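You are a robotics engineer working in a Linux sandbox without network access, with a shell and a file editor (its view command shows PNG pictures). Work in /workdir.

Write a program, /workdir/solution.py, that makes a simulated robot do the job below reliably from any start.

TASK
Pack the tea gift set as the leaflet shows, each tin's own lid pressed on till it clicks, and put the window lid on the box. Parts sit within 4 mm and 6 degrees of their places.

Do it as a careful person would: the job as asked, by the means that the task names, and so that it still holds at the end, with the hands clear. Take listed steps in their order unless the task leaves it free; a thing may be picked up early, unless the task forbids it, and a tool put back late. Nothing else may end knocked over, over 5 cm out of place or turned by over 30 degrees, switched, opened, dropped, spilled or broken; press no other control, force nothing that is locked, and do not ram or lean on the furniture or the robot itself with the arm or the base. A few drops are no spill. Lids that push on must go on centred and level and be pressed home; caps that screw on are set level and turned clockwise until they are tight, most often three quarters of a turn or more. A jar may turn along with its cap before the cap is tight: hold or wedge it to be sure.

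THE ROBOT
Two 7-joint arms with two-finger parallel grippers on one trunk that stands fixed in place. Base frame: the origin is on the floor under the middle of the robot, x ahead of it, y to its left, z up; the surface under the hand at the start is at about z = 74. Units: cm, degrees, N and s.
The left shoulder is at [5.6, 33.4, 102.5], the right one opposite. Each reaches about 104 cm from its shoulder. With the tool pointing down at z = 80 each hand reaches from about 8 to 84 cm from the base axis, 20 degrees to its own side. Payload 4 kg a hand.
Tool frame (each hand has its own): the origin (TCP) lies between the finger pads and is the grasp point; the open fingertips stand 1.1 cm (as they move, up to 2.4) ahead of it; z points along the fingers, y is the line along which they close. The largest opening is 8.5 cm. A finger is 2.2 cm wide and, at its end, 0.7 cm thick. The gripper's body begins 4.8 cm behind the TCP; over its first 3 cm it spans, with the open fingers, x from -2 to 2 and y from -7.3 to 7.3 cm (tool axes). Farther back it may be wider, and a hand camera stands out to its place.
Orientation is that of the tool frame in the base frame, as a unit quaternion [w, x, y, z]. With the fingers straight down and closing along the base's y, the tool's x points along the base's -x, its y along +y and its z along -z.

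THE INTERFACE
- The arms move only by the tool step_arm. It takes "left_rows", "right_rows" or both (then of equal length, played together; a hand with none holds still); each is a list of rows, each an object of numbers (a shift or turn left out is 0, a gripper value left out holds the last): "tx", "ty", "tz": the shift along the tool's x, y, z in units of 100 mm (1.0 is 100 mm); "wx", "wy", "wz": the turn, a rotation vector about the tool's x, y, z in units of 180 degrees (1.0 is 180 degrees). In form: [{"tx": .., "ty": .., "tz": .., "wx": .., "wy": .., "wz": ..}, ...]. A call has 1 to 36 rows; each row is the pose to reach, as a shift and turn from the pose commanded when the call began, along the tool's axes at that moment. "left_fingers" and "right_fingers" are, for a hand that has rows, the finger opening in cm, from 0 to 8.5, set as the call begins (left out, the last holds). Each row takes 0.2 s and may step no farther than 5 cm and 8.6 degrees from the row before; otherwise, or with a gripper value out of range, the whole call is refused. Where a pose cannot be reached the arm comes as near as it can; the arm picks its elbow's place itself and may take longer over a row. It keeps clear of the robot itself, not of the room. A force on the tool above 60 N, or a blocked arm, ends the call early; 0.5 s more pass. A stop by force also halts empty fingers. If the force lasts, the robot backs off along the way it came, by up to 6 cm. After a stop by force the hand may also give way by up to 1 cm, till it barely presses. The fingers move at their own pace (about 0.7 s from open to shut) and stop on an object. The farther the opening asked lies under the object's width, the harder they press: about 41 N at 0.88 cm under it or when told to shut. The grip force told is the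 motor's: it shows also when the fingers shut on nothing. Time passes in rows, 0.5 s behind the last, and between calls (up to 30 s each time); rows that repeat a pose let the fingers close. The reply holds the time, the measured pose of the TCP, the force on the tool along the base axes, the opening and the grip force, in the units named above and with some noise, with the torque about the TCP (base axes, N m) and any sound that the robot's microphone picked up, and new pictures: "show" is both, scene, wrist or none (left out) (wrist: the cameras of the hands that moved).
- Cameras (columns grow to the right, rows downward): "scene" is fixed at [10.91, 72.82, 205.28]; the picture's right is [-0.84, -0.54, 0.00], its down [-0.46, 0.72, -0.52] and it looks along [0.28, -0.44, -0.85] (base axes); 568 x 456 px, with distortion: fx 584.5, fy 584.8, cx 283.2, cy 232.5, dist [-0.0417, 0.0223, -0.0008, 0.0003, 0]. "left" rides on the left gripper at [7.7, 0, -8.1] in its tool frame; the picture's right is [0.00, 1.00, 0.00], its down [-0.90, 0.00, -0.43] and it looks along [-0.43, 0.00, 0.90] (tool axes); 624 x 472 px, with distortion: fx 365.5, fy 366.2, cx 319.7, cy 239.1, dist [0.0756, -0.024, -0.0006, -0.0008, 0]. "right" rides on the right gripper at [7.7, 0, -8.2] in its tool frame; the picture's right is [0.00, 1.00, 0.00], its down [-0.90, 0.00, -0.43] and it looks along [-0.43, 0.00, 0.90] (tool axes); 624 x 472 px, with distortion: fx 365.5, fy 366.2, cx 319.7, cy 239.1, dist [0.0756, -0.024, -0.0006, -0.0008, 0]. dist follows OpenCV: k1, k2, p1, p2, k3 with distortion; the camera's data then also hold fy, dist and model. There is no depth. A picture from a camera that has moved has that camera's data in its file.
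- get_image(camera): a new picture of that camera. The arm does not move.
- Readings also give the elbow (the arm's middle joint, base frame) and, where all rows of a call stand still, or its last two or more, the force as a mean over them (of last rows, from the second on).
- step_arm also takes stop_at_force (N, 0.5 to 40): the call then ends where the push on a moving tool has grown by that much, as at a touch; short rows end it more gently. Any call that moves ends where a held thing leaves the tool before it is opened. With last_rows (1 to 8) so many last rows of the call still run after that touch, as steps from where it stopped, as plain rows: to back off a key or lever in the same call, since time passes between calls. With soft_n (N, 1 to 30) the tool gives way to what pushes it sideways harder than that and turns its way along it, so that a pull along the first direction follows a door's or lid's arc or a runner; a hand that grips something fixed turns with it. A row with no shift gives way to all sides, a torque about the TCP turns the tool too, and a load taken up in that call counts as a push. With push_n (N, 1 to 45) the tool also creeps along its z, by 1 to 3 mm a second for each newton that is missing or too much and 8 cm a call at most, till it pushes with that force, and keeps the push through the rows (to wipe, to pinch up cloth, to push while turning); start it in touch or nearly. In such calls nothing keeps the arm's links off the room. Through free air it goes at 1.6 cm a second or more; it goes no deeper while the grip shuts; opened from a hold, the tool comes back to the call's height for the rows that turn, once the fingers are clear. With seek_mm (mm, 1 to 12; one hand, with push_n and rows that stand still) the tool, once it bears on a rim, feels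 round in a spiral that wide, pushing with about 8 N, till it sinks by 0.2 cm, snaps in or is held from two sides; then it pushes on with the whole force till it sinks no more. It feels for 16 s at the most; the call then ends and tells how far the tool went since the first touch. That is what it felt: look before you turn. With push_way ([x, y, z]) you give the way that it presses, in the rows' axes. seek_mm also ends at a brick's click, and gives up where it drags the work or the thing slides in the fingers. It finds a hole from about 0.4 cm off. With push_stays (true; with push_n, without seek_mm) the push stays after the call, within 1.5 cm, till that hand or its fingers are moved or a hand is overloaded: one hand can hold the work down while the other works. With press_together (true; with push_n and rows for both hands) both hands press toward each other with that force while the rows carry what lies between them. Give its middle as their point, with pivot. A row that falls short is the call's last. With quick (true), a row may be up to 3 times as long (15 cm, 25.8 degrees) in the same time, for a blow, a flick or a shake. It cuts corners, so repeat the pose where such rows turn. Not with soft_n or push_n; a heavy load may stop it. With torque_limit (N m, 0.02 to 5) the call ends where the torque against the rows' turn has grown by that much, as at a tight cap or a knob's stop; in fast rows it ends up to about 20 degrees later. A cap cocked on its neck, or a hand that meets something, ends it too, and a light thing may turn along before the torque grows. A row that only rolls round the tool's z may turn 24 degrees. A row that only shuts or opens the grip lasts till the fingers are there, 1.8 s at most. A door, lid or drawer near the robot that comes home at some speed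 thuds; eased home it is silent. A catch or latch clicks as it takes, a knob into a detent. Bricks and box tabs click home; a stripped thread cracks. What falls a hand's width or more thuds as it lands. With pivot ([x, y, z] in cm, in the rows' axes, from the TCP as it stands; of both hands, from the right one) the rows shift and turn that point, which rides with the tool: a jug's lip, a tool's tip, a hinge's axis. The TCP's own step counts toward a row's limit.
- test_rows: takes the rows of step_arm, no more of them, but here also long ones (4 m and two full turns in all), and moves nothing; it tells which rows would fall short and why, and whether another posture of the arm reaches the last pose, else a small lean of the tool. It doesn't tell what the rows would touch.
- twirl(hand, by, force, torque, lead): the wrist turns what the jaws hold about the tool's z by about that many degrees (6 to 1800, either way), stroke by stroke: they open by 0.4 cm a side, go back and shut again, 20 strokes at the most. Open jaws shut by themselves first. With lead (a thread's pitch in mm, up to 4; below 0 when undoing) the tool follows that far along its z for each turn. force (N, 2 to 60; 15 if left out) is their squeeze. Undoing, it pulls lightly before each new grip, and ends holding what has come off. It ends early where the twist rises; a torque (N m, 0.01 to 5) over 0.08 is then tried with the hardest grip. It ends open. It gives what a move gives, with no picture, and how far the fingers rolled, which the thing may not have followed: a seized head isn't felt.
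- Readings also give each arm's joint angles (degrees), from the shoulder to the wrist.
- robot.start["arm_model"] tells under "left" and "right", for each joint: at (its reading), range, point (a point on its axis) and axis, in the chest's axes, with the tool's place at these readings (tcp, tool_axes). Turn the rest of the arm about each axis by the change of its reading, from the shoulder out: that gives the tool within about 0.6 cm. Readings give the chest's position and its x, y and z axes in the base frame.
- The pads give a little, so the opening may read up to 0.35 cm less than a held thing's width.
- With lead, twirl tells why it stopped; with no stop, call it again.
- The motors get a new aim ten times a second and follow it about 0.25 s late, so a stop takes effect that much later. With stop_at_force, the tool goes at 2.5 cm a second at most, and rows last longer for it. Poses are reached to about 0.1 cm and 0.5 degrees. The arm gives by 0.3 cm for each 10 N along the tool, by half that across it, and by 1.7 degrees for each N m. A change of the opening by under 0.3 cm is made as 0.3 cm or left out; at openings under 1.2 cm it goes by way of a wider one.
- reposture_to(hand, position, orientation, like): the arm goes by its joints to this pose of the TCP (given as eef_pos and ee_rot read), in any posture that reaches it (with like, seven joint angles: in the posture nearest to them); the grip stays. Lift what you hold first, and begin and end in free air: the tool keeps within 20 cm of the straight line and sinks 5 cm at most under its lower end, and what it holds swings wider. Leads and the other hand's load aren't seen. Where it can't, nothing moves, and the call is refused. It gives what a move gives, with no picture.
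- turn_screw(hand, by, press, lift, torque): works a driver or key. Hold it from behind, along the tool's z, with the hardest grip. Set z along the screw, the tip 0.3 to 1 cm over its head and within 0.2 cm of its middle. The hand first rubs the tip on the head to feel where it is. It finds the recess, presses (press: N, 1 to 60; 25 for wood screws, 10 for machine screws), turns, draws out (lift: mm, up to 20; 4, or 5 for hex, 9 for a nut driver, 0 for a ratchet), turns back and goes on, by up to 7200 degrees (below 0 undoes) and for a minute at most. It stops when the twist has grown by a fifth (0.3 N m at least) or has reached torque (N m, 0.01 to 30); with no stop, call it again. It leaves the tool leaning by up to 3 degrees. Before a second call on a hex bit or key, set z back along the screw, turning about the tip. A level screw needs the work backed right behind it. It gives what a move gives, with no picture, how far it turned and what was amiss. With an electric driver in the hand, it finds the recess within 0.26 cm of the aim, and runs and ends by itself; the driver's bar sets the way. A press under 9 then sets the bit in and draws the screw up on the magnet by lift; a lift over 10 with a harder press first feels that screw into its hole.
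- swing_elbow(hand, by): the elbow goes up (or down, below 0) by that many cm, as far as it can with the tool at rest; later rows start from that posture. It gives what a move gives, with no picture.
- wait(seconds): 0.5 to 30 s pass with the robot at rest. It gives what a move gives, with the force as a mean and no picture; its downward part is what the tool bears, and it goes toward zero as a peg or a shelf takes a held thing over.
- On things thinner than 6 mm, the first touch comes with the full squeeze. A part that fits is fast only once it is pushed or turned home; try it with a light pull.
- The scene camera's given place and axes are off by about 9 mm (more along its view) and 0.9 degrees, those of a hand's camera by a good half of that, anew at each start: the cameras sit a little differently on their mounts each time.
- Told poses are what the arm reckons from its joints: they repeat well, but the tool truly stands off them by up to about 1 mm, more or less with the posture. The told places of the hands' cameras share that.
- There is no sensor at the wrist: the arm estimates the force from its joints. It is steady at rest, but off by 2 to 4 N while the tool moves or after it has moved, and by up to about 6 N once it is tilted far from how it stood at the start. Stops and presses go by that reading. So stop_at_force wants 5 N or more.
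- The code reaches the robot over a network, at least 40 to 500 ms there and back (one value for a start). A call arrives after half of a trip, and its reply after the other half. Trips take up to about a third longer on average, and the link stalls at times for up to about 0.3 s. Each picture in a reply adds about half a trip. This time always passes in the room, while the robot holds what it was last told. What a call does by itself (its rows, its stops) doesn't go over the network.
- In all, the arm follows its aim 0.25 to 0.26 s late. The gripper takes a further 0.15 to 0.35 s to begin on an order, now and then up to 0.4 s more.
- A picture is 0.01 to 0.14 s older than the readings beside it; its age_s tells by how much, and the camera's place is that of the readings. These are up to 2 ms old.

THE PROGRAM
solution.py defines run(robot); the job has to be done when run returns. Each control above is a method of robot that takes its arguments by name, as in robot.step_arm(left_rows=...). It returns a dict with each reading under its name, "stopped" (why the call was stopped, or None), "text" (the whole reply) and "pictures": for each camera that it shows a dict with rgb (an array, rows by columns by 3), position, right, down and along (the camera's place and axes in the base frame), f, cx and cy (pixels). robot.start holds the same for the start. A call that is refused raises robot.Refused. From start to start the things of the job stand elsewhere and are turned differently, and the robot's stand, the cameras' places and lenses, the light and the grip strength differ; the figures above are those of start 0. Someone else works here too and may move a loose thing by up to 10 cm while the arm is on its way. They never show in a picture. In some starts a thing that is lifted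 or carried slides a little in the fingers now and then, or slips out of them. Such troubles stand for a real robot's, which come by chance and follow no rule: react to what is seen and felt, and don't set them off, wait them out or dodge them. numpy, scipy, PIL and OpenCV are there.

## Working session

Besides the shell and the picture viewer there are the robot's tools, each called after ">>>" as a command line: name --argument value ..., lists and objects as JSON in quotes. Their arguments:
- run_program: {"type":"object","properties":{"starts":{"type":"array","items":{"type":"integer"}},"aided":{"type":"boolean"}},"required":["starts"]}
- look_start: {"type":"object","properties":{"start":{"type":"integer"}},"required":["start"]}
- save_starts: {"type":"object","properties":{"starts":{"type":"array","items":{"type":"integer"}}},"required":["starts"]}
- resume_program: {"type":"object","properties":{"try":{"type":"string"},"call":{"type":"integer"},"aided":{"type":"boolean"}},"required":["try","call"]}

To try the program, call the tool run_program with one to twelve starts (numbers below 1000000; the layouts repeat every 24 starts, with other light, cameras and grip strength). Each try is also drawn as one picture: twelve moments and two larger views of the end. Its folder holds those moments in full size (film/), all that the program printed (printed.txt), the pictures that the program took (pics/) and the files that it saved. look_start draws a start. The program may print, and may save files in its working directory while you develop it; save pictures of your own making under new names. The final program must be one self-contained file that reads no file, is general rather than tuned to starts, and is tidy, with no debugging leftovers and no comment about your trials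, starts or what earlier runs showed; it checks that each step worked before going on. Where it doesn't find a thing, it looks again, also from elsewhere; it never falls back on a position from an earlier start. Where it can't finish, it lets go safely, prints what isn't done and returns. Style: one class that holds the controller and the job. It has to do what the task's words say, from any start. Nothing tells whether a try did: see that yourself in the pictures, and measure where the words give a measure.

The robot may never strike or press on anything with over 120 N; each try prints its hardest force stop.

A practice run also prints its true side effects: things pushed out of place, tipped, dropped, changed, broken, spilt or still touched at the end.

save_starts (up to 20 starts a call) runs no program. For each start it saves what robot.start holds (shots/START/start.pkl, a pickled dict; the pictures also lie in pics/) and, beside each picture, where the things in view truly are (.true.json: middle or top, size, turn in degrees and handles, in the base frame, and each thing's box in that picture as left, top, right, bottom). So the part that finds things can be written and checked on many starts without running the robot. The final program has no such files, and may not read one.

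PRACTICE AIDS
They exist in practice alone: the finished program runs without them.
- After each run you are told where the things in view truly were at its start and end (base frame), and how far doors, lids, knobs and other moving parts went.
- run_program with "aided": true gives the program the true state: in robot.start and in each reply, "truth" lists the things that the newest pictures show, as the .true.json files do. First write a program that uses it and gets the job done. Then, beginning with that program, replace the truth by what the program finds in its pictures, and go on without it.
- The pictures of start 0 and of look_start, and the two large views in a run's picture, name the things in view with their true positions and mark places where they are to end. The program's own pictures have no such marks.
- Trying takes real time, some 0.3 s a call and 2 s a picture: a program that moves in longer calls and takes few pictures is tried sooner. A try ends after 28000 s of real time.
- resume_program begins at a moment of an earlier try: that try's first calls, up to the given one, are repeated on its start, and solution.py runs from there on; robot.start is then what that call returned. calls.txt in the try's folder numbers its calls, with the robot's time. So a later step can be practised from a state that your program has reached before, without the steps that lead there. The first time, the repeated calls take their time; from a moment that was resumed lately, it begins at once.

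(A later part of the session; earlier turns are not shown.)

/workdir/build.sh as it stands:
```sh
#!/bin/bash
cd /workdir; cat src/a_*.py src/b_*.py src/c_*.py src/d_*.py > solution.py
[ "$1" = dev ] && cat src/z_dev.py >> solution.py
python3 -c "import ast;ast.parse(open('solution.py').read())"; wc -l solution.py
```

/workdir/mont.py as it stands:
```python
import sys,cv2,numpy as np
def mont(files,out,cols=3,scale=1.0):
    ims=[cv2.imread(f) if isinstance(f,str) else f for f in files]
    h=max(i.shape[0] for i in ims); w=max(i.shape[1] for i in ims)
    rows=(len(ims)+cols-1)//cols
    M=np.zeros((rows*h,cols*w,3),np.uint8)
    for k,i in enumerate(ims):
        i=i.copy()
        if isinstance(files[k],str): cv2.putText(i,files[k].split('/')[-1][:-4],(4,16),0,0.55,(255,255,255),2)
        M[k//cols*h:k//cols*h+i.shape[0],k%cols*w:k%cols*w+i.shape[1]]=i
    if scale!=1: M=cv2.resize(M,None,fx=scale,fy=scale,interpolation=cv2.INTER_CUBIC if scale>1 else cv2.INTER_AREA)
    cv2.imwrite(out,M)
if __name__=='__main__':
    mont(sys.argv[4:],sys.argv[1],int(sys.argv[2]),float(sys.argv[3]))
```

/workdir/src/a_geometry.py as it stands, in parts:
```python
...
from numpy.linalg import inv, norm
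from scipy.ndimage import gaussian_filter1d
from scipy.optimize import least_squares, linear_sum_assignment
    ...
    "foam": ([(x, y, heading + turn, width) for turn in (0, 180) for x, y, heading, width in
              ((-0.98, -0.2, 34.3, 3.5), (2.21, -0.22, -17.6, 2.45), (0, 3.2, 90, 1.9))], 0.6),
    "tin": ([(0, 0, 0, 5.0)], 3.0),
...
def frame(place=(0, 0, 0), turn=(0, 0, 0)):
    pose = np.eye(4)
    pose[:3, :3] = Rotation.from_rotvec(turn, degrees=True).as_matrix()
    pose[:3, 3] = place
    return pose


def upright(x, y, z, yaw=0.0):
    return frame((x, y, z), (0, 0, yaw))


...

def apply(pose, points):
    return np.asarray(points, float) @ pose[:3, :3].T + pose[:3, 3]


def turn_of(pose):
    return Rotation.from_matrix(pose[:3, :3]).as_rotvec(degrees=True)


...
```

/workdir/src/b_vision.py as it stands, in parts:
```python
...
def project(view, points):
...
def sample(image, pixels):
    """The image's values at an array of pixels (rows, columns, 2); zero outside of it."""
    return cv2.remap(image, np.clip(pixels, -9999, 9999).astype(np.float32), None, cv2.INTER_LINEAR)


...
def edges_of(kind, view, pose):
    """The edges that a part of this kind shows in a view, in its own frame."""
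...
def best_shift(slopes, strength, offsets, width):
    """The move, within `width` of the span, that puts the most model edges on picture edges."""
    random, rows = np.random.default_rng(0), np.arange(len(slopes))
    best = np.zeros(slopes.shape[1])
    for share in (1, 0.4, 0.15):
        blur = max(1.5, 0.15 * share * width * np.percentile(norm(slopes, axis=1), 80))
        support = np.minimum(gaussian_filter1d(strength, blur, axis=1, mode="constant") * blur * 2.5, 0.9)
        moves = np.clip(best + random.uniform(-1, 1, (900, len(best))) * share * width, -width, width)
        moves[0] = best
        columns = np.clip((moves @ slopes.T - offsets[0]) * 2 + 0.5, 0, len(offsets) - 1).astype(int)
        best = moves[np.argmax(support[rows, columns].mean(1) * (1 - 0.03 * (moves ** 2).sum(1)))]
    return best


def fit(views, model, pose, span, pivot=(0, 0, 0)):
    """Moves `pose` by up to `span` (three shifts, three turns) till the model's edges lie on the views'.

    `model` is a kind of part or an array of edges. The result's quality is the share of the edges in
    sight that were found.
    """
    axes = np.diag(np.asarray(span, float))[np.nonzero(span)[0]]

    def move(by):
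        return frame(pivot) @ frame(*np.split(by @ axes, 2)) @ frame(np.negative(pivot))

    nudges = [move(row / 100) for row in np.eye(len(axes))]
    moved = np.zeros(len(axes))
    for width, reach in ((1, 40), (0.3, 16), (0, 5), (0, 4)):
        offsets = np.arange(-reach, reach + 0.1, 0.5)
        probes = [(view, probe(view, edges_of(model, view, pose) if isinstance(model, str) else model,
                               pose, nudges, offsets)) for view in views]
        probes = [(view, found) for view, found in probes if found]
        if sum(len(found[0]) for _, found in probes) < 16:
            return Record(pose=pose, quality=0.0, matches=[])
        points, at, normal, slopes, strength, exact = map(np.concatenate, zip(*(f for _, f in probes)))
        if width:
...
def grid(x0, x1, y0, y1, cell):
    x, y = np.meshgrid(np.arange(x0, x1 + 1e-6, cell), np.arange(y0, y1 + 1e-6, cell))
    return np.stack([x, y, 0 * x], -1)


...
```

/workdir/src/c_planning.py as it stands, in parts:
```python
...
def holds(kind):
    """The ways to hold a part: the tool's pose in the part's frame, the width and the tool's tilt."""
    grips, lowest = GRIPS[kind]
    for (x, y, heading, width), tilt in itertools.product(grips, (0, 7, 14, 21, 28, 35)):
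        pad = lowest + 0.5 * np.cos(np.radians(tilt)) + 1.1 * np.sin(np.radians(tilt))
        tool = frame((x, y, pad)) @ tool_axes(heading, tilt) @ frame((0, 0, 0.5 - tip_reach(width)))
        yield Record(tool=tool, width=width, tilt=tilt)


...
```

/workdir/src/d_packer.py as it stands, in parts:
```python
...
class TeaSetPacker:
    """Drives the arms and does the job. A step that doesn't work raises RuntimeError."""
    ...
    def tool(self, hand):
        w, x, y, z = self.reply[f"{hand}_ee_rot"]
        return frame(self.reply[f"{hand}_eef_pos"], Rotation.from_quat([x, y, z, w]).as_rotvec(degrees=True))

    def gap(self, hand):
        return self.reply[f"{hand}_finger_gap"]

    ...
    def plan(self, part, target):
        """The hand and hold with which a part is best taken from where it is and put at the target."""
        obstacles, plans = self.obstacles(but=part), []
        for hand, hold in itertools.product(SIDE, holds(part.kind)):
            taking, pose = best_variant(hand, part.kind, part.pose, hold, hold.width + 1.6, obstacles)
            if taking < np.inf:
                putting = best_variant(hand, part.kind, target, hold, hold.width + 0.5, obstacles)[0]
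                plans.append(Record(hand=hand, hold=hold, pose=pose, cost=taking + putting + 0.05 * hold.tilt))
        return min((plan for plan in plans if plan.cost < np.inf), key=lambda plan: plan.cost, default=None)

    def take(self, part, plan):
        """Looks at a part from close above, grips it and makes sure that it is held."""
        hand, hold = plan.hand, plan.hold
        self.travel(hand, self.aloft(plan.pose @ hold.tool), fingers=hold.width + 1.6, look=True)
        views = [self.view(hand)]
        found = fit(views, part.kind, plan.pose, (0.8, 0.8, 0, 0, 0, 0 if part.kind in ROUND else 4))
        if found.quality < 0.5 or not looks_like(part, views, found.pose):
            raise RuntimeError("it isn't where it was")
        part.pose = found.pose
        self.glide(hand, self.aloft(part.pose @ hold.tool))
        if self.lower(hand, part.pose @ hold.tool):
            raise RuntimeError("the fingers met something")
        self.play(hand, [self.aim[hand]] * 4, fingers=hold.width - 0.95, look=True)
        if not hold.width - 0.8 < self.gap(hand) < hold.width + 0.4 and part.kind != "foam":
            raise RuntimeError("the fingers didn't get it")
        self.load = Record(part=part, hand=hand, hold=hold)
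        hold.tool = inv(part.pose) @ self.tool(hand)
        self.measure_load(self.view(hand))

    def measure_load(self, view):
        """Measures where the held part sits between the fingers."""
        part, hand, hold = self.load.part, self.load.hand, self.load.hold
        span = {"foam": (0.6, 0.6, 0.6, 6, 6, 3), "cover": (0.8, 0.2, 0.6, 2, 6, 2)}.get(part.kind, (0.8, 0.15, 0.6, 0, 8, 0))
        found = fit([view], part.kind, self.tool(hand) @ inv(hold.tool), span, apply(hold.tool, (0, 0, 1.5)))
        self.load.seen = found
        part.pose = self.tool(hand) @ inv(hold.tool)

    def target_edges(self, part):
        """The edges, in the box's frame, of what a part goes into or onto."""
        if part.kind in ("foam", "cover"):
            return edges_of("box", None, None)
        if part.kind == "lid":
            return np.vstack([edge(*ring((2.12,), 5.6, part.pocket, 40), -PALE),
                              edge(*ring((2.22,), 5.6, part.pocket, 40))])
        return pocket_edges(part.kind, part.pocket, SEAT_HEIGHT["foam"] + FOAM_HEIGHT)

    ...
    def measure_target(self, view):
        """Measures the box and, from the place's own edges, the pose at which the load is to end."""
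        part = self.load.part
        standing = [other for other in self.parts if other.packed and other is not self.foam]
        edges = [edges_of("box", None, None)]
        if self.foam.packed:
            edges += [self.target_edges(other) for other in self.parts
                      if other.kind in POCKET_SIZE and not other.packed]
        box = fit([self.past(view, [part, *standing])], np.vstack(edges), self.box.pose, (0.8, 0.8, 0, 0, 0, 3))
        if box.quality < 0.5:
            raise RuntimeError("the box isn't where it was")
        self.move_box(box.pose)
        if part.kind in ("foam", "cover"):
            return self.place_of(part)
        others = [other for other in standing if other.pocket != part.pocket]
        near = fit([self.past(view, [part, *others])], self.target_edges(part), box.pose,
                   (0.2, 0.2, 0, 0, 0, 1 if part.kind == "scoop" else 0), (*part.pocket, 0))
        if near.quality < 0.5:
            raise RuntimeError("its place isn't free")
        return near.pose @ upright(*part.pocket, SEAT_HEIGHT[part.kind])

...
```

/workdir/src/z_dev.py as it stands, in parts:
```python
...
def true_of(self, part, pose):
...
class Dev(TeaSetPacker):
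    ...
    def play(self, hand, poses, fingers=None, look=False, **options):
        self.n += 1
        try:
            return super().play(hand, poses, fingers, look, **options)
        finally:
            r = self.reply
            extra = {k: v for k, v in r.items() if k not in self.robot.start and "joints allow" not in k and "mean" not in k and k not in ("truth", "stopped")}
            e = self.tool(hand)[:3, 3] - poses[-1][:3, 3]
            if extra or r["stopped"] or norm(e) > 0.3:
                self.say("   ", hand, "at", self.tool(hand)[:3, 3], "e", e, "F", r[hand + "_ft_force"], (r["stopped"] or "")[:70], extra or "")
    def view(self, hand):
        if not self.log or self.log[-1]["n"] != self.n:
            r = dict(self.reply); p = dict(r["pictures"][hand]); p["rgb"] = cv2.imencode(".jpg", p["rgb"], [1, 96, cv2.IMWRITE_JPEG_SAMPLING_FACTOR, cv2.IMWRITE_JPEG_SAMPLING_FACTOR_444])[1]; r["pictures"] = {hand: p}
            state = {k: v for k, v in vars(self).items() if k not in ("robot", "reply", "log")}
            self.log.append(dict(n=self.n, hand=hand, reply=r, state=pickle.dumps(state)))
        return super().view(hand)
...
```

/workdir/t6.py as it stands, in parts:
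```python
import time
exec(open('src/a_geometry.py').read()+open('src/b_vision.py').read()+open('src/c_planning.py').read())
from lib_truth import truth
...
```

```bash
cd /workdir; ls runs/009_start4; head -12 runs/009_start4/printed.txt | cut -c1-220
cat > dv.py <<'EOF'
import pickle,sys,glob,time
SRC=''.join(open(f).read() for f in sorted(glob.glob('/workdir/src/[a-y]_*.py')))+open('/workdir/src/z_dev.py').read()
exec(SRC)
from mont import mont
def logs(run): return pickle.load(open(glob.glob(f'/workdir/runs/{run}*/log.pkl')[0],'rb'))
def state(e):
    "packer as it was when the picture of this entry was taken"
    s=TeaSetPacker.__new__(TeaSetPacker); vars(s).update(pickle.loads(e['state']))
    r=dict(e['reply']); p=dict(r['pictures'][e['hand']]); p['rgb']=cv2.imdecode(p['rgb'],1); r['pictures']={e['hand']:p}; s.reply=r
    return s,s.view(e['hand'])
def entry(L,n): return state([e for e in L if e['n']==n][0])
def bgr(v,mask=True): return np.ascontiguousarray(np.clip(v.rgb[...,::-1]*((0.6+0.4*v.clear[...,None]) if mask else 1),0,255).astype(np.uint8))
def draw(im,v,pts,c=(0,255,0),r=8):
    for p in np.clip(project(v,pts),-2000,2000): cv2.circle(im,(int(round(p[0]*8)),int(round(p[1]*8))),r,c,-1,cv2.LINE_AA,3)
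def model(im,v,kind,pose,c=(0,255,0)): draw(im,v,apply(pose,(edges_of(kind,v,pose) if isinstance(kind,str) else kind)[:,:3]),c)
EOF
cat > t7.py <<'EOF'
from dv import *
L=logs('009'); print([e['n'] for e in L])
ims=[]
for e in L[14:20]:
    s,v=state(e); im=bgr(v)
    if s.load: model(im,v,'foam',s.tool(e['hand'])@inv(s.load.hold.tool)); model(im,v,'box',s.box.pose,(255,0,255))
    else: model(im,v,'foam',s.foam.pose)
    ims.append(im)
mont(ims,'view/a.png',3,0.8)
EOF
python3 t7.py
```

```text
calls.txt
film
film.png
log.pkl
pics
printed.txt
solution.py
[8 33] calib left [-0.13  0.28  0.66  0.2   0.12  0.45 -0.2 ] [-0.09 -0.01  0.  ] dyaw 0.3 tilt 0.0/0
[17 74] calib right [-0.12  0.01  0.94 -0.3   0.43  0.14  0.03] [-0.01  0.    0.  ] dyaw 0.5 tilt 0.0/0
[17 74] TAKE foam insert left tilt 0 from [54.08 47.66 74.  ] cost 2.5
[22 97]   load q 0.12 fit [ 0.02 -0.22 -0.61] [ 2.72 -4.27 -1.26] | fit-true [-0.11  0.24 -0.61] dyaw -0.4 tilt 5.1/0 | used-true [-0.1  -0.05  0.  ] dyaw 0.8 tilt 0.0/0 gap 2.04
[24 103]   load q 0.30 fit [0.15 0.56 0.14] [1.49 0.35 0.66] | fit-true [ 0.53 -0.41  0.13] dyaw -0.3 tilt 1.8/0 | used-true [-0.01 -0.26 -0.01] dyaw -1.0 tilt 0.3/0 gap 1.72
[24 103]   target box-true [-0.02 -0.09  0.  ] dyaw 0.4 tilt 0.0/0 | local [0. 0.] | local-true 
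[26 107]     left at [58.3  -0.69 80.94] e [0.   0.06 3.89] F [0.6, 0.8, -0.4] stopped in row 9 (left hand): the force on the tool changed by as much {'stopped in row 9 (left hand)': "the force on the tool changed by as 
[26 107]   load q 0.31 fit [-0.16 -0.66 -0.15] [-1.44  1.52  0.6 ] | fit-true [-0.67 -0.02 -0.31] dyaw 0.2 tilt 2.4/1 | used-true [-0.04 -0.14 -0.16] dyaw -0.5 tilt 0.4/1 gap 1.92
[28 111]   load q 0.29 fit [0.38 0.49 0.23] [-0.01  0.18 -0.21] | fit-true [ 0.47 -0.5   0.05] dyaw -0.5 tilt 0.2/1 | used-true [-0.03 -0.13 -0.18] dyaw -0.3 tilt 0.1/1 gap 1.72
[28 111]   target box-true [-0.04 -0.07  0.  ] dyaw 0.4 tilt 0.0/0 | local [0. 0.] | local-true 
[30 116]     left at [58.28 -0.7  79.16] e [0.   0.02 2.11] F [0.3, -0.3, -0.7] stopped in row 13 (left hand): the force on the tool changed by as muc {'stopped in row 13 (left hand)': "the force on the tool changed by a
[30 116]   load q 0.39 fit [-0.06  0.19 -0.11] [-1.82 -2.15 -1.1 ] | fit-true [ 0.3   0.06 -0.25] dyaw -2.0 tilt 2.9/7 | used-true [ 0.07 -0.05 -0.14] dyaw -0.9 tilt 0.1/7 gap 1.88
[2, 3, 4, 5, 6, 7, 8, 11, 12, 13, 14, 15, 16, 17, 19, 22, 24, 26, 28, 30, 32, 34]
```

View /workdir/view/a.png

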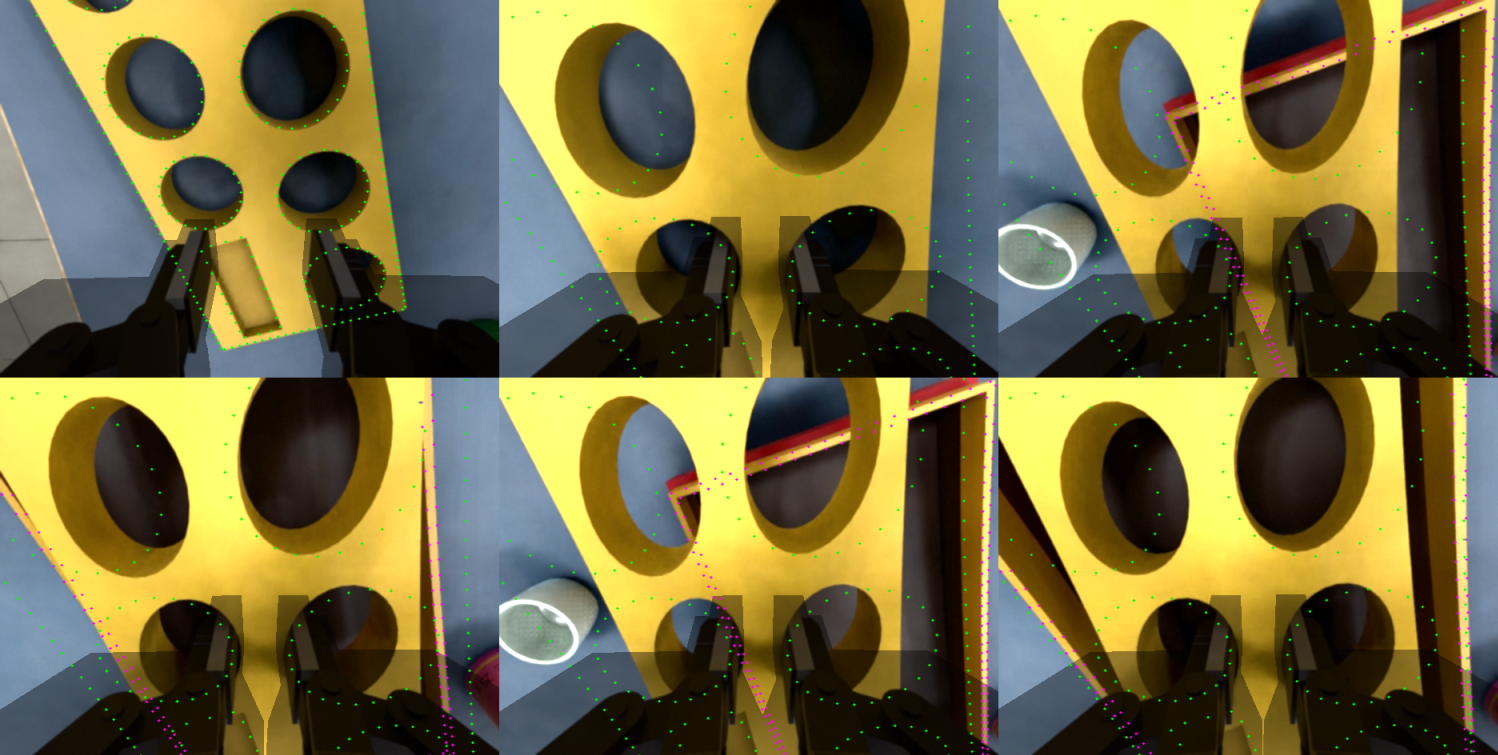

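```bash
cd /workdir; cat > t8.py <<'EOF'
from dv import *
L=logs('009')
ims=[]
for n in (22,24,26,28,30):
    s,v=entry(L,n); h=s.load.hand; T=s.tool(h); hold=s.load.hold
    res=[]
    for sy in np.arange(0.70,1.0,0.02):
        for sx,sz in ((1,1),(1+(1-sy)*.15,1),(1+(1-sy)*.3,1+(1-sy)*.3),(1,1+(1-sy)*.5)):
            S=np.diag([sx,sy,sz,1]); P=T@S@inv(hold.tool)
            f=fit([v],'foam',P,(.4,.4,.3,3,3,3),apply(hold.tool,(0,0,1.5)))
            res.append((f.quality,sy,sx,sz,f.pose,P))
    res.sort(key=lambda r:-r[0])
    print(n,s.gap(h),s.reply[h+'_grip_force'],[np.array(r[:4]) for r in res[:5]])
    q,sy,sx,sz,pose,P=res[0]; d=inv(P)@pose; print('   ',d[:3,3],turn_of(d), true_of(s,s.foam,T@inv(hold.tool)@d))
    im=bgr(v); model(im,v,'foam',pose,(0,0,255)); ims.append(im)
mont(ims[:3],'view/a.png',3,0.8)
EOF
python3 t8.py | sed 's/array//g'
```

```text
22 2.04 15.2 [([0.56, 0.82, 1.05, 1.05]), ([0.55, 0.78, 1.  , 1.11]), ([0.54, 0.78, 1.  , 1.  ]), ([0.52, 0.84, 1.02, 1.  ]), ([0.52, 0.84, 1.05, 1.05])]
    [ 0.03  0.25 -0.15] [-1.45  0.22 -2.49] [-0.06 -0.33 -0.15] dyaw -1.7 tilt 1.5/0
24 1.72 5.4 [([0.57, 0.7 , 1.09, 1.09]), ([0.51, 0.7 , 1.  , 1.  ]), ([0.5 , 0.7 , 1.04, 1.  ]), ([0.47, 0.72, 1.08, 1.08]), ([0.47, 0.7 , 1.  , 1.15])]
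    [ 0.28  0.15 -0.39] [-1.6  -0.15 -0.66] [ 0.18 -0.53 -0.4 ] dyaw -1.6 tilt 1.3/0
26 1.92 10.4 [([0.7 , 0.76, 1.  , 1.  ]), ([0.7 , 0.78, 1.03, 1.  ]), ([0.69, 0.78, 1.  , 1.11]), ([0.67, 0.84, 1.05, 1.05]), ([0.66, 0.76, 1.04, 1.  ])]
    [0.09 0.11 0.03] [-1.82 -1.13  0.81] [ 0.11 -0.2  -0.14] dyaw 0.3 tilt 2.5/1
28 1.72 5.4 [([0.58, 0.7 , 1.04, 1.  ]), ([0.57, 0.72, 1.08, 1.08]), ([0.55, 0.7 , 1.  , 1.15]), ([0.54, 0.7 , 1.  , 1.  ]), ([0.51, 0.7 , 1.09, 1.09])]
    [ 0.5   0.17 -0.4 ] [-2.9  -2.28  0.3 ] [ 0.21 -0.58 -0.58] dyaw -0.0 tilt 3.6/1
30 1.88 10.1 [([0.73, 0.8 , 1.06, 1.06]), ([0.72, 0.78, 1.07, 1.07]), ([0.72, 0.78, 1.03, 1.  ]), ([0.69, 0.74, 1.  , 1.13]), ([0.67, 0.74, 1.  , 1.  ])]
    [ 0.61 -0.1  -0.52] [-2.61 -4.38  1.09] [ 0.04 -0.57 -0.67] dyaw 0.1 tilt 5.1/7
```

View /workdir/view/a.png

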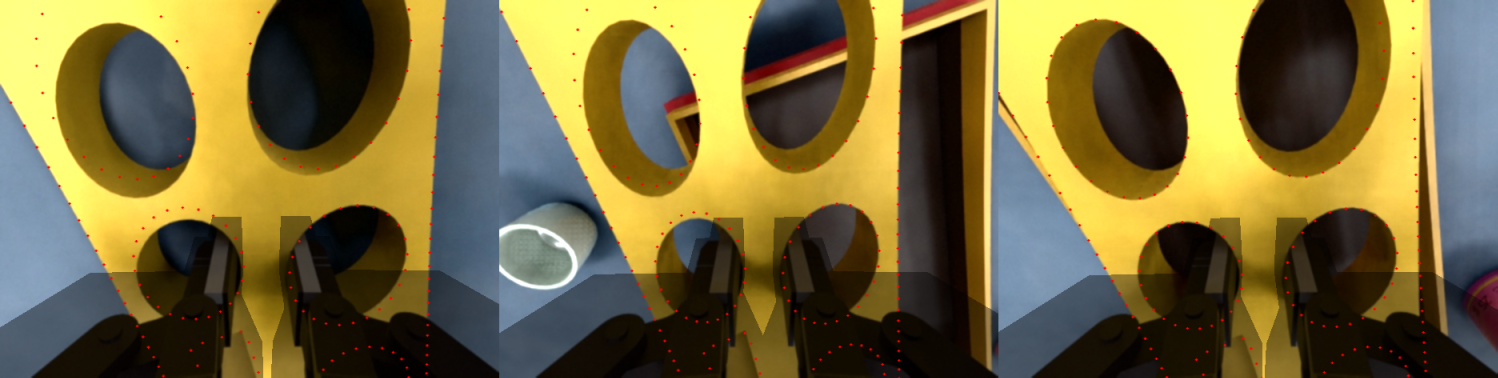

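```bash
cd /workdir; cat > t9.py <<'EOF'
from dv import *
L=logs('009')
ims=[]
for n in (22,24,26):
    s,v=entry(L,n); h=s.load.hand; T=s.tool(h); hold=s.load.hold
    P=T@inv(hold.tool)
    g=grid(-10,8,-8,8,0.03)[::-1]+(0,0,2.4)
    im=np.ascontiguousarray(np.clip(sample(v.rgb,project(v,apply(P,g)))[...,::-1],0,255).astype(np.uint8))
    for p in edges_of('foam',None,None)[:,:2]: cv2.circle(im,(int((p[0]+10)/.03),int((8-p[1])/.03)),2,(0,0,255),-1)
    p=hold.tool[:2,3]; cv2.circle(im,(int((p[0]+10)/.03),int((8-p[1])/.03)),4,(255,0,0),-1)
    ims.append(im)
mont(ims,'view/a.png',3,0.85)
EOF
python3 t9.py
```

```text
(no output)
```

View /workdir/view/a.png

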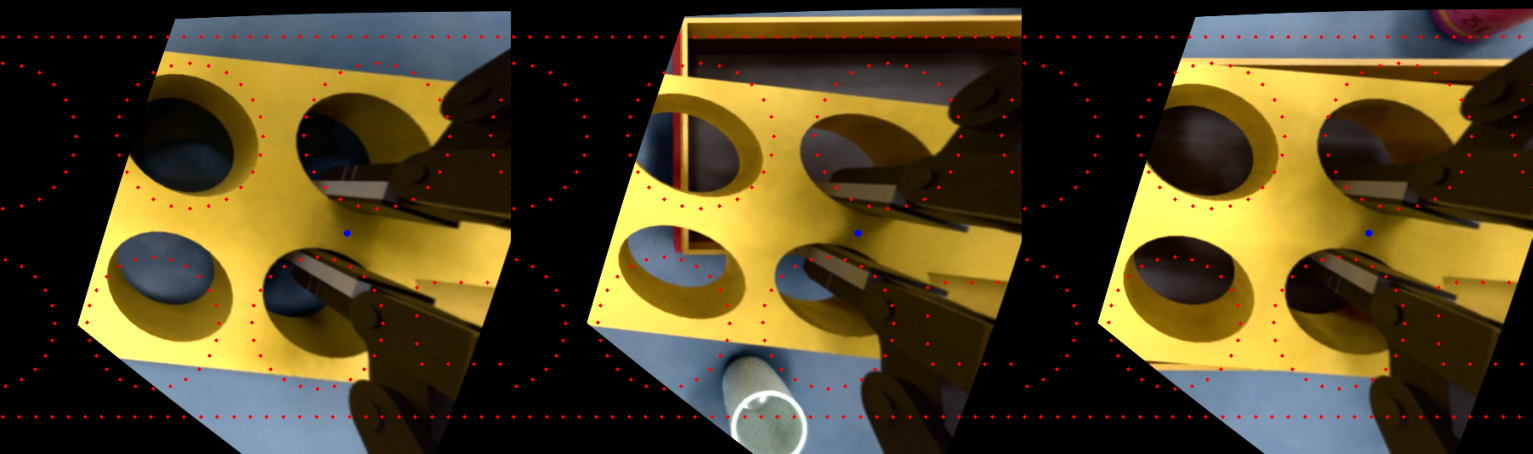

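```bash
cd /workdir; cat > t8.py <<'EOF'
from dv import *
from scipy.optimize import differential_evolution
L=logs('009')
ims=[]
E=edges_of('foam',None,None)
for n in (22,24,28):
    s,v=entry(L,n); h=s.load.hand; T=s.tool(h); hold=s.load.hold
    rgb=cv2.GaussianBlur(v.rgb,(0,0),2)
    C=frame(apply(inv(hold.tool),(0,0,1.2)))
    def pose(x): return T@C@frame(x[:3],(0,0,x[3]))@np.diag([x[4],x[5],x[6],1])@inv(C)@inv(hold.tool)
    def cost(x):
        P=pose(x); at=project(v,apply(P,E[:,:3])); al=project(v,apply(P,E[:,:3]+.01*E[:,3:6]))-at
        nn=al[:,::-1]*(1,-1)/norm(al,axis=1,keepdims=True); w=sample(v.clear,at[None])[0]
        c=((sample(rgb,(at+2*nn)[None])-sample(rgb,(at-2*nn)[None]))[0]*E[:,6:]).sum(1); c=np.maximum(c,0)
        return -(w*c/(c+40)).sum()/max(w.sum(),40)
    for fixz in (0,1):
        r=differential_evolution(cost,[(-1,1),(-1,1),(-.01,.01),(-3,3),(.95,1.25),(.6,1),(.99,1.01) if fixz else (.9,1.3)],seed=0,maxiter=70,popsize=14,tol=1e-4)
        print(n,s.gap(h),r.x.round(3).tolist(),round(r.fun,3))
    im=bgr(v); model(im,v,'foam',pose(r.x),(0,0,255),); ims.append(im)
    print(true_of(s,s.foam,T@inv(hold.tool)), apply(inv(hold.tool),(0,0,1.2)))
mont(ims[:3],'view/a.png',3,0.8)
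EOF
python3 t8.py | sed 's/array//g'
```

```text
22 2.04 [-0.159, 0.322, -0.006, 2.248, 0.98, 0.793, 1.059] -0.514
22 2.04 [-0.202, 0.33, 0.007, 1.892, 1.002, 0.799, 1.009] -0.513
[-0.1  -0.05  0.  ] dyaw 0.8 tilt 0.0/0 [ 2.23 -0.46  1.79]
24 1.72 [-0.025, 0.304, -0.006, 0.708, 0.988, 0.662, 1.002] -0.606
24 1.72 [-0.024, 0.306, -0.001, 0.694, 0.987, 0.662, 1.006] -0.606
[-0.01 -0.26 -0.01] dyaw -1.0 tilt 0.3/0 [ 2.23 -0.46  1.79]
28 1.72 [0.09, 0.352, -0.001, 1.181, 0.963, 0.651, 1.26] -0.617
28 1.72 [-0.117, 0.346, -0.006, 1.283, 1.004, 0.676, 1.005] -0.616
[-0.03 -0.13 -0.18] dyaw -0.3 tilt 0.1/1 [ 2.23 -0.46  1.79]
```

View /workdir/view/a.png

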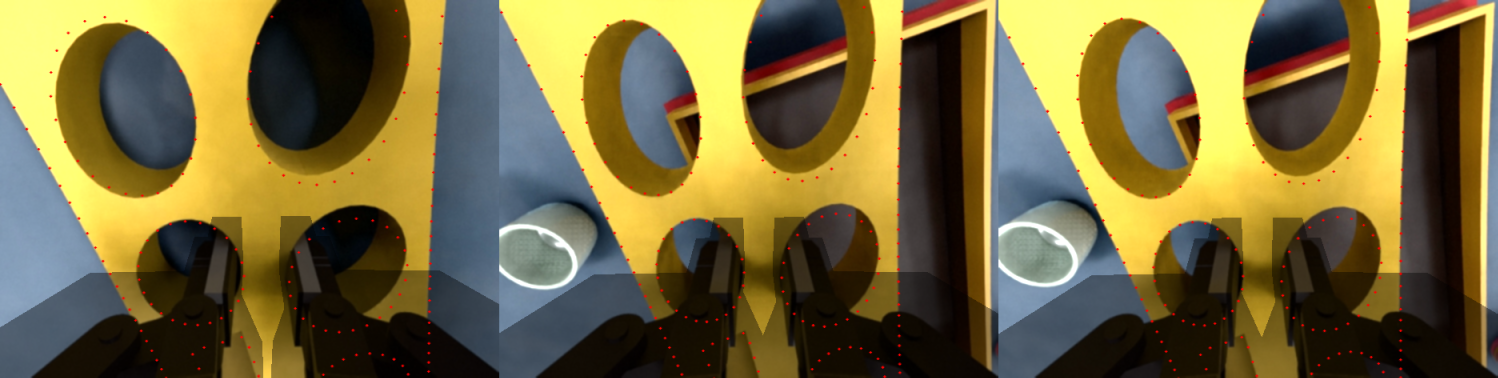

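```bash
cd /workdir; cat > t8.py <<'EOF'
from dv import *
from scipy.optimize import differential_evolution
from scipy.linalg import polar
L=logs('009')
ims=[]
E=edges_of('foam',None,None)
for n in (22,24,28):
    s,v=entry(L,n); h=s.load.hand; T=s.tool(h); hold=s.load.hold
    rgb=cv2.GaussianBlur(v.rgb,(0,0),1.5)
    C=frame(apply(inv(hold.tool),(0,0,1.2)))
    def aff(x):
        A=np.eye(4); A[:2,:2]=x[2:6].reshape(2,2); A[:2,3]=x[:2]; return A
    def pose(x): return T@aff(x)@inv(hold.tool)
    def cost(x):
        P=pose(x); at=project(v,apply(P,E[:,:3])); al=project(v,apply(P,E[:,:3]+.01*E[:,3:6]))-at
        nn=al[:,::-1]*(1,-1)/norm(al,axis=1,keepdims=True); w=sample(v.clear,at[None])[0]
        c=((sample(rgb,(at+2*nn)[None])-sample(rgb,(at-2*nn)[None]))[0]*E[:,6:]).sum(1); c=np.maximum(c,0)
        return -(w*c/(c+40)).sum()/max(w.sum(),40)
    r=differential_evolution(cost,[(-1,1),(-1,1),(.9,1.2),(-.15,.15),(-.15,.15),(.6,1)],seed=0,maxiter=120,popsize=16,tol=1e-4)
    R,S=polar(r.x[2:].reshape(2,2)); w,u=np.linalg.eigh(S)
    print(n,s.gap(h),r.x.round(3).tolist(),round(r.fun,3),'rot',np.degrees(np.arctan2(R[1,0],R[0,0])).round(2),'scales',w,'axis',np.degrees(np.arctan(u[0,0]/u[1,0])).round(1))
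    im=bgr(v); model(im,v,'foam',pose(r.x),(0,0,255),); ims.append(im)
    t=[t for t in s.reply['truth'] if t['name']=='foam insert'][0]; P=upright(*t['centre'][:2],t['centre'][2]-1.2,t['yaw']); d=inv(T)@P@hold.tool; print('  true in tool',d[:3,3],turn_of(d))
mont(ims[:3],'view/a.png',3,0.8)
EOF
python3 t8.py | sed 's/array//g'
```

```text
22 2.04 [0.063, 0.047, 0.991, 0.034, 0.049, 0.788] -0.766 rot 0.5 scales [0.78 1.  ] axis -10.8
  true in tool [ 0.09 -0.08 -0.  ] [ 0.   -0.    0.76]
24 1.72 [0.15, 0.063, 0.998, 0.036, 0.016, 0.655] -0.774 rot -0.73 scales [0.65 1.  ] axis -4.7
  true in tool [ 0.27 -0.02 -0.02] [ 0.22 -0.23 -0.95]
28 1.72 [0.016, 0.089, 1.014, 0.03, 0.026, 0.671] -0.788 rot -0.11 scales [0.67 1.02] axis -4.7
  true in tool [ 0.14  0.   -0.18] [ 0.09 -0.04 -0.29]
```

View /workdir/view/a.png

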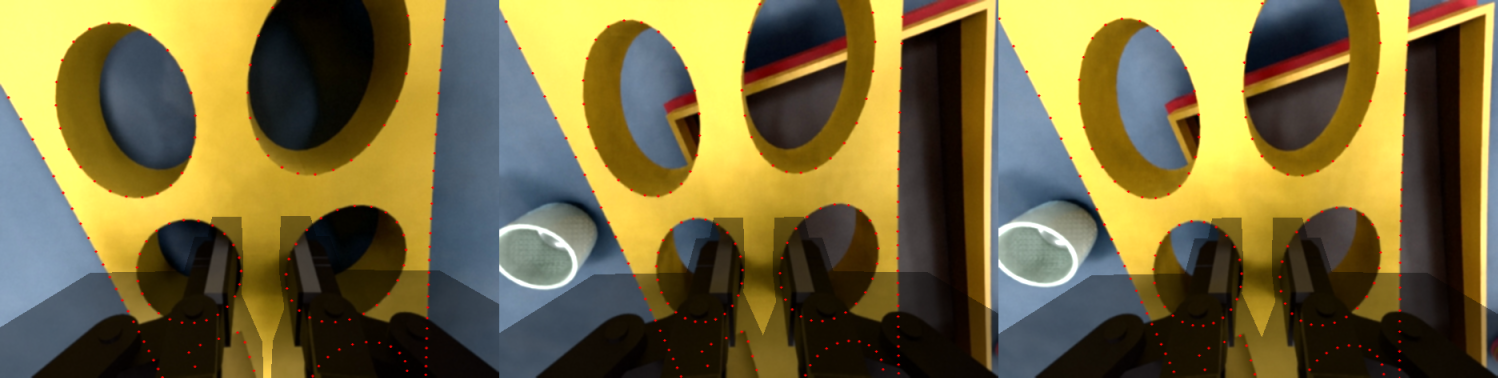

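```bash
cd /workdir; python3 - <<'EOF'
def sub(f,a,b):
    s=open(f).read(); assert s.count(a)==1,(f,a,s.count(a)); open(f,'w').write(s.replace(a,b))
A,B,D='src/a_geometry.py','src/b_vision.py','src/d_packer.py'
sub(A,'((-0.98, -0.2, 34.3, 3.5), (2.21, -0.22, -17.6, 2.45), (0, 3.2, 90, 1.9))], 0.6)','((-0.75, -0.18, -50.1, 5.95), (-0.98, -0.2, 34.3, 3.65))], 0.6)')
sub(A,'''def apply(pose, points):''','''def strained(squash, shear=0.0):
    """Squeezes along y by a share, as the fingers squeeze something soft."""
    strain = np.eye(4)
    strain[:2, :2] = (1, shear), (shear, 1 - squash)
    return strain


def apply(pose, points):''')
sub(A,'from scipy.ndimage','from scipy.linalg import polar\nfrom scipy.ndimage')
sub(B,'''def fit(views, model, pose, span, pivot=(0, 0, 0)):
    """Moves `pose` by up to `span` (three shifts, three turns) till the model's edges lie on the views'.

    `model` is a kind of part or an array of edges. The result's quality is the share of the edges in
    sight that were found.
    """
    axes = np.diag(np.asarray(span, float))[np.nonzero(span)[0]]

    def move(by):
        return frame(pivot) @ frame(*np.split(by @ axes, 2)) @ frame(np.negative(pivot))
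''','''def fit(views, model, pose, span, pivot=np.eye(4)):
    """Moves `pose` till the model's edges lie on the views'.

    `model` is a kind of part or an array of edges. `span` bounds three shifts, three turns and, for a
    soft thing, a squash and a shear, all in the frame `pivot`. The result's quality is the share of the
    edges in sight that were found.
    """
    axes = np.diag(np.r_[span, 0.0, 0.0][:8])[np.nonzero(span)[0]]

    def move(by):
        shift, turn, strain = np.split(by @ axes, (3, 6))
        return pivot @ frame(shift, turn) @ strained(*strain) @ inv(pivot)
''')
sub(B,'for share in (1, 0.4, 0.15):','for share in (1, 0.6, 0.35, 0.2, 0.1):')
sub(B,'((1, 40), (0.3, 16), (0, 5), (0, 4))','((1, 40), (0.3, 16), (0, 6), (0, 5), (0, 4))')
s=open(D).read()
a=s.index('        span = {"foam": (0.6');b=s.index('    def target_edges')
s=s[:a]+'''        pads, soft = frame((0, 0, 1.5)), part.kind == "foam"
        grip, centre = self.tool(hand) @ pads, hold.tool @ pads
        squash = strained(1 - self.gap(hand) / hold.width if soft else 0)
        span = (0.6, 0.3, 0.5, 3, 6, 3, 0.04, 0.08) if soft else (0.8, 0.15, 0.6, 0, 8, 0)
        found = fit([view], part.kind, grip @ squash @ inv(centre), span, centre)
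        slide = inv(grip) @ found.pose @ centre
        slide[:3, :3] = polar(slide[:3, :3])[0]
        found.pose = grip @ slide @ inv(centre)
        self.load.seen = found
        if found.quality > 0.5:
            hold.tool = inv(found.pose) @ self.tool(hand)
        part.pose = self.tool(hand) @ inv(hold.tool)

'''+s[b:]
s=s.replace('(*part.pocket, 0))\n        if near','upright(*part.pocket, 0))\n        if near')
s=s.replace('fingers=hold.width - 0.95, look=True','fingers=hold.width - (1.4 if part.kind == "foam" else 0.95), look=True')
s=s.replace('''        self.measure_load(self.view(hand))

    def measure_load''','''        self.measure_load(self.view(hand))

    def measure_load''')
open(D,'w').write(s)
Z='src/z_dev.py'
sub(Z,'''and k not in ("truth", "stopped")}''','''and k != "truth" and "stopped" not in k}''')
sub(Z,'''(r["stopped"] or "")[:70]''','''(r["stopped"] or "").replace("the force on the tool changed by as much as was asked; the commanded pose now lies on the row's line, as far along as the tool got", "touch")[28:150]''')
EOF
cat > ed.py <<'EOF'
A,B,C,D,Z=['/workdir/src/'+n for n in ('a_geometry.py','b_vision.py','c_planning.py','d_packer.py','z_dev.py')]
def sub(f,a,b):
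    s=open(f).read(); assert s.count(a)==1,(f,a,s.count(a)); open(f,'w').write(s.replace(a,b))
def cut(f,a,b,new):
    "replace from the start of a up to the start of b"
    s=open(f).read(); assert s.count(a)==1,(a,s.count(a)); i=s.index(a); j=s.index(b,i); open(f,'w').write(s[:i]+new+s[j:])
EOF
cat > t7.py <<'EOF'
from dv import *
L=logs('009')
for n in (22,24,26,28,30,32,34):
    s,v=entry(L,n); s.load.hold.width=2.6; s.measure_load(v); print(n,s.load.seen.quality,true_of(s,s.foam,s.foam.pose))
EOF
python3 t7.py; python3 t6.py | awk '{print $1,$2}' | tr '\n' ' '; ./build.sh dev
```

```text
22 1.0 [-0.09 -0.11 -0.07] dyaw 0.3 tilt 0.1/0
24 1.0 [ 0.06 -0.15 -0.01] dyaw -0.2 tilt 0.3/0
26 1.0 [ 0.01 -0.05 -0.03] dyaw 0.2 tilt 0.8/1
28 1.0 [ 0.1  -0.05 -0.09] dyaw -0.2 tilt 0.4/1
30 1.0 [ 0.04 -0.1  -0.06] dyaw -0.1 tilt 7.0/7
32 1.0 [ 0.   -0.08 -0.02] dyaw -0.0 tilt 7.2/7
34 1.0 [-0.02 -0.04 -0.04] dyaw -0.4 tilt 7.1/7
0 fo:l14/4 1 fo:l0/3 2 fo:l0/2 3 fo:l0/2 4 fo:l0/3 5 fo:l0/2 6 fo:l0/3 7 fo:l0/2 8 fo:l0/3 9 **foam[80.8 10 fo:l14/4 11 fo:l0/3 12 fo:l0/3 13 fo:l0/2 14 fo:l14/4 15 fo:l0/2 16 fo:l0/3 17 fo:l14/4 18 fo:l0/2 19 fo:l0/3 20 fo:l0/3 21 fo:l21/4 22 fo:l0/2 23 fo:l0/3 1126 solution.py
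```

```bash
cd /workdir; python3 - <<'EOF'
from ed import *
sub(A,'((-0.75, -0.18, -50.1, 5.95), (-0.98, -0.2, 34.3, 3.65))], 0.6)','((-0.75, -0.18, -50.1, 5.95), (-0.98, -0.2, 34.3, 3.65), (2.21, -0.22, -17.6, 2.6))], 0.6)')
sub(C,'yield Record(tool=tool, width=width, tilt=tilt)','yield Record(tool=tool, width=width, tilt=tilt, cost=0.05 * tilt + 5 / width)')
sub(D,'cost=taking + putting + 0.05 * hold.tilt','cost=taking + putting + hold.cost')
EOF
./build.sh dev
```

```text
1126 solution.py
```

>>> run_program --starts '[4]' --aided true

```text
start 4: the program ran to its end; ended at 260 s after 83 calls; force stops 0; side effects: tea smoked is still touched; picture: runs/010_start4/film.png
truly, at the start (base frame, cm): tea set box middle [58.5, 1.6, 76.0], turned -89.0 degrees; foam insert middle [54.0, 47.6, 75.2], turned -163.0 degrees; jasmine tea tin middle [62.7, -25.9, 76.6], turned 149.0 degrees; oolong tea tin middle [72.5, 11.0, 76.6], turned 99.0 degrees; rose tea tin middle [71.4, -11.7, 76.6], turned 34.0 degrees; smoked tea tin middle [75.6, 32.4, 76.6], turned 170.0 degrees; tasting cup middle [72.2, 19.9, 75.9], turned -149.0 degrees; tasting cup middle [49.4, -28.7, 75.9], turned 123.0 degrees; tasting cup middle [40.6, 10.0, 75.9], turned -138.0 degrees; bamboo scoop middle [46.2, -12.4, 74.9], turned -67.0 degrees; window lid middle [58.0, -45.8, 77.2], turned 173.0 degrees; jasmine tin lid middle [37.0, 29.5, 74.6], turned -92.0 degrees; oolong tin lid middle [56.5, -18.0, 74.6], turned 4.0 degrees; rose tin lid middle [53.7, 23.2, 74.6], turned -116.0 degrees; smoked tin lid middle [71.3, -27.0, 74.6], turned 139.0 degrees
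truly, at the end (base frame, cm): tea set box middle [58.5, 1.6, 76.0], turned -89.0 degrees; foam insert middle [58.6, 1.5, 75.6], turned -88.0 degrees; jasmine tea tin middle [61.5, 11.6, 77.0], turned 169.0 degrees; oolong tea tin middle [61.7, 5.0, 77.0], turned 104.0 degrees; rose tea tin middle [61.9, -1.6, 77.0], turned 29.0 degrees; smoked tea tin middle [41.6, 48.0, 97.2], turned -177.0 degrees; tasting cup middle [72.2, 19.9, 75.9], turned -149.0 degrees; tasting cup middle [49.4, -28.7, 75.9], turned 123.0 degrees; tasting cup middle [40.6, 10.0, 75.9], turned -138.0 degrees; bamboo scoop middle [46.2, -12.4, 74.9], turned -67.0 degrees; window lid middle [58.0, -45.8, 77.2], turned 173.0 degrees; jasmine tin lid middle [37.0, 29.5, 74.6], turned -92.0 degrees; oolong tin lid middle [56.5, -18.0, 74.6], turned 4.0 degrees; rose tin lid middle [53.7, 23.2, 74.6], turned -116.0 degrees; smoked tin lid middle [71.3, -27.0, 74.6], turned 139.0 degrees
 local-true [-0.   -0.05  0.  ] dyaw -0.6 tilt 0.0/0
[61 207]     right at [61.76 -1.81 79.61] e [ 0.09 -0.04  0.32] F [-0.2, 2.9, 5.7]  
[61 207]   load q 0.53 fit [ 0.   -0.   -0.09] [ 0.   -0.28  0.  ] | fit-true [-0.04 -0.1  -0.11] tilt 0.5/0 | used-true [-0.04 -0.1  -0.11] tilt 0.5/0 gap 4.92
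[62 210]     right at [61.75 -1.81 79.61] e [ 0.08 -0.04  0.32] F [0.9, 3.3, 1.0]  
[62 210] TAKE smoked tin left tilt 35 from [75.63 32.37 74.  ] cost 4.9
[68 226]   load q 0.55 fit [ 0.1  -0.02 -0.03] [-0.01 -1.95  0.  ] | fit-true [-0.09 -0.05 -0.03] tilt 1.9/0 | used-true [-0.09 -0.05 -0.03] tilt 1.9/0 gap 5.0
[71 233]   load q 0.66 fit [-0.48 -0.02 -0.06] [ 0.04  6.64 -0.01] | fit-true [-0.24  0.17 -0.09] tilt 6.6/2 | used-true [-0.24  0.17 -0.09] tilt 6.6/2 gap 5.0
[71 233]   target box-true [-0.12  0.08  0.  ] dyaw 0.5 tilt 0.0/0 | local [ 0.02 -0.01] | local-true [-0.1   0.07  0.  ] dyaw -0.5 tilt 0.0/0
[73 238]     left at [61.27 -7.31 81.64] e [-0.02  0.01  2.23] F [-0.8, -0.2, -2.9] ): touch 
[73 238]   load q 0.65 fit [-0.06  0.04 -0.01] [ 0.    0.88 -0.  ] | fit-true [-0.14  0.21 -0.14] tilt 1.2/5 | used-true [-0.14  0.21 -0.14] tilt 1.2/5 gap 5.0
[75 241]   load q 0.61 fit [-0.02  0.01  0.  ] [ 0.    0.09 -0.  ] | fit-true [-0.22  0.19 -0.13] tilt 7.8/2 | used-true [-0.22  0.19 -0.13] tilt 7.8/2 gap 5.0
[75 241]   target box-true [-0.09  0.05  0.  ] dyaw 0.6 tilt 0.0/0 | local [ 0.06 -0.04] | local-true [-0.13  0.1   0.  ] dyaw -0.4 tilt 0.0/0
[77 246]     left at [61.34 -7.47 81.75] e [ 0.01 -0.08  2.34] F [0.2, -1.1, -1.4] ): touch 
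[77 246]   load q 0.71 fit [ 0.   -0.02  0.07] [-0.   -0.09  0.  ] | fit-true [-0.14  0.19 -0.13] tilt 0.5/7 | used-true [-0.14  0.19 -0.13] tilt 0.5/7 gap 5.0
[79 249]   load q 0.60 fit [0.01 0.02 0.  ] [ 0.    0.22 -0.  ] | fit-true [-0.21  0.21 -0.04] tilt 7.8/1 | used-true [-0.21  0.21 -0.04] tilt 7.8/1 gap 5.0
[79 249]   target box-true [-0.08  0.04  0.  ] dyaw 0.6 tilt 0.0/0 | local [ 0.06 -0.05] | local-true [-0.12  0.1   0.  ] dyaw -0.4 tilt 0.0/0
[81 253]     left at [61.35 -7.44 81.68] e [ 0.03 -0.07  2.35] F [0.1, -2.0, -1.8] ): touch 
[81 253]   load q 0.70 fit [-0.09 -0.    0.01] [ 0.    0.75 -0.  ] | fit-true [-0.15  0.26 -0.09] tilt 0.6/8 | used-true [-0.15  0.26 -0.09] tilt 0.6/8 gap 5.0
smoked tin: it doesn't go into its place
Stopped: it doesn't go into its place
[83 260] END ['smoked tin', 'jasmine lid', 'oolong lid', 'rose lid', 'smoked lid', 'cup 1', 'cup 2', 'cup 3', 'scoop', 'window lid'] cpu 17
```

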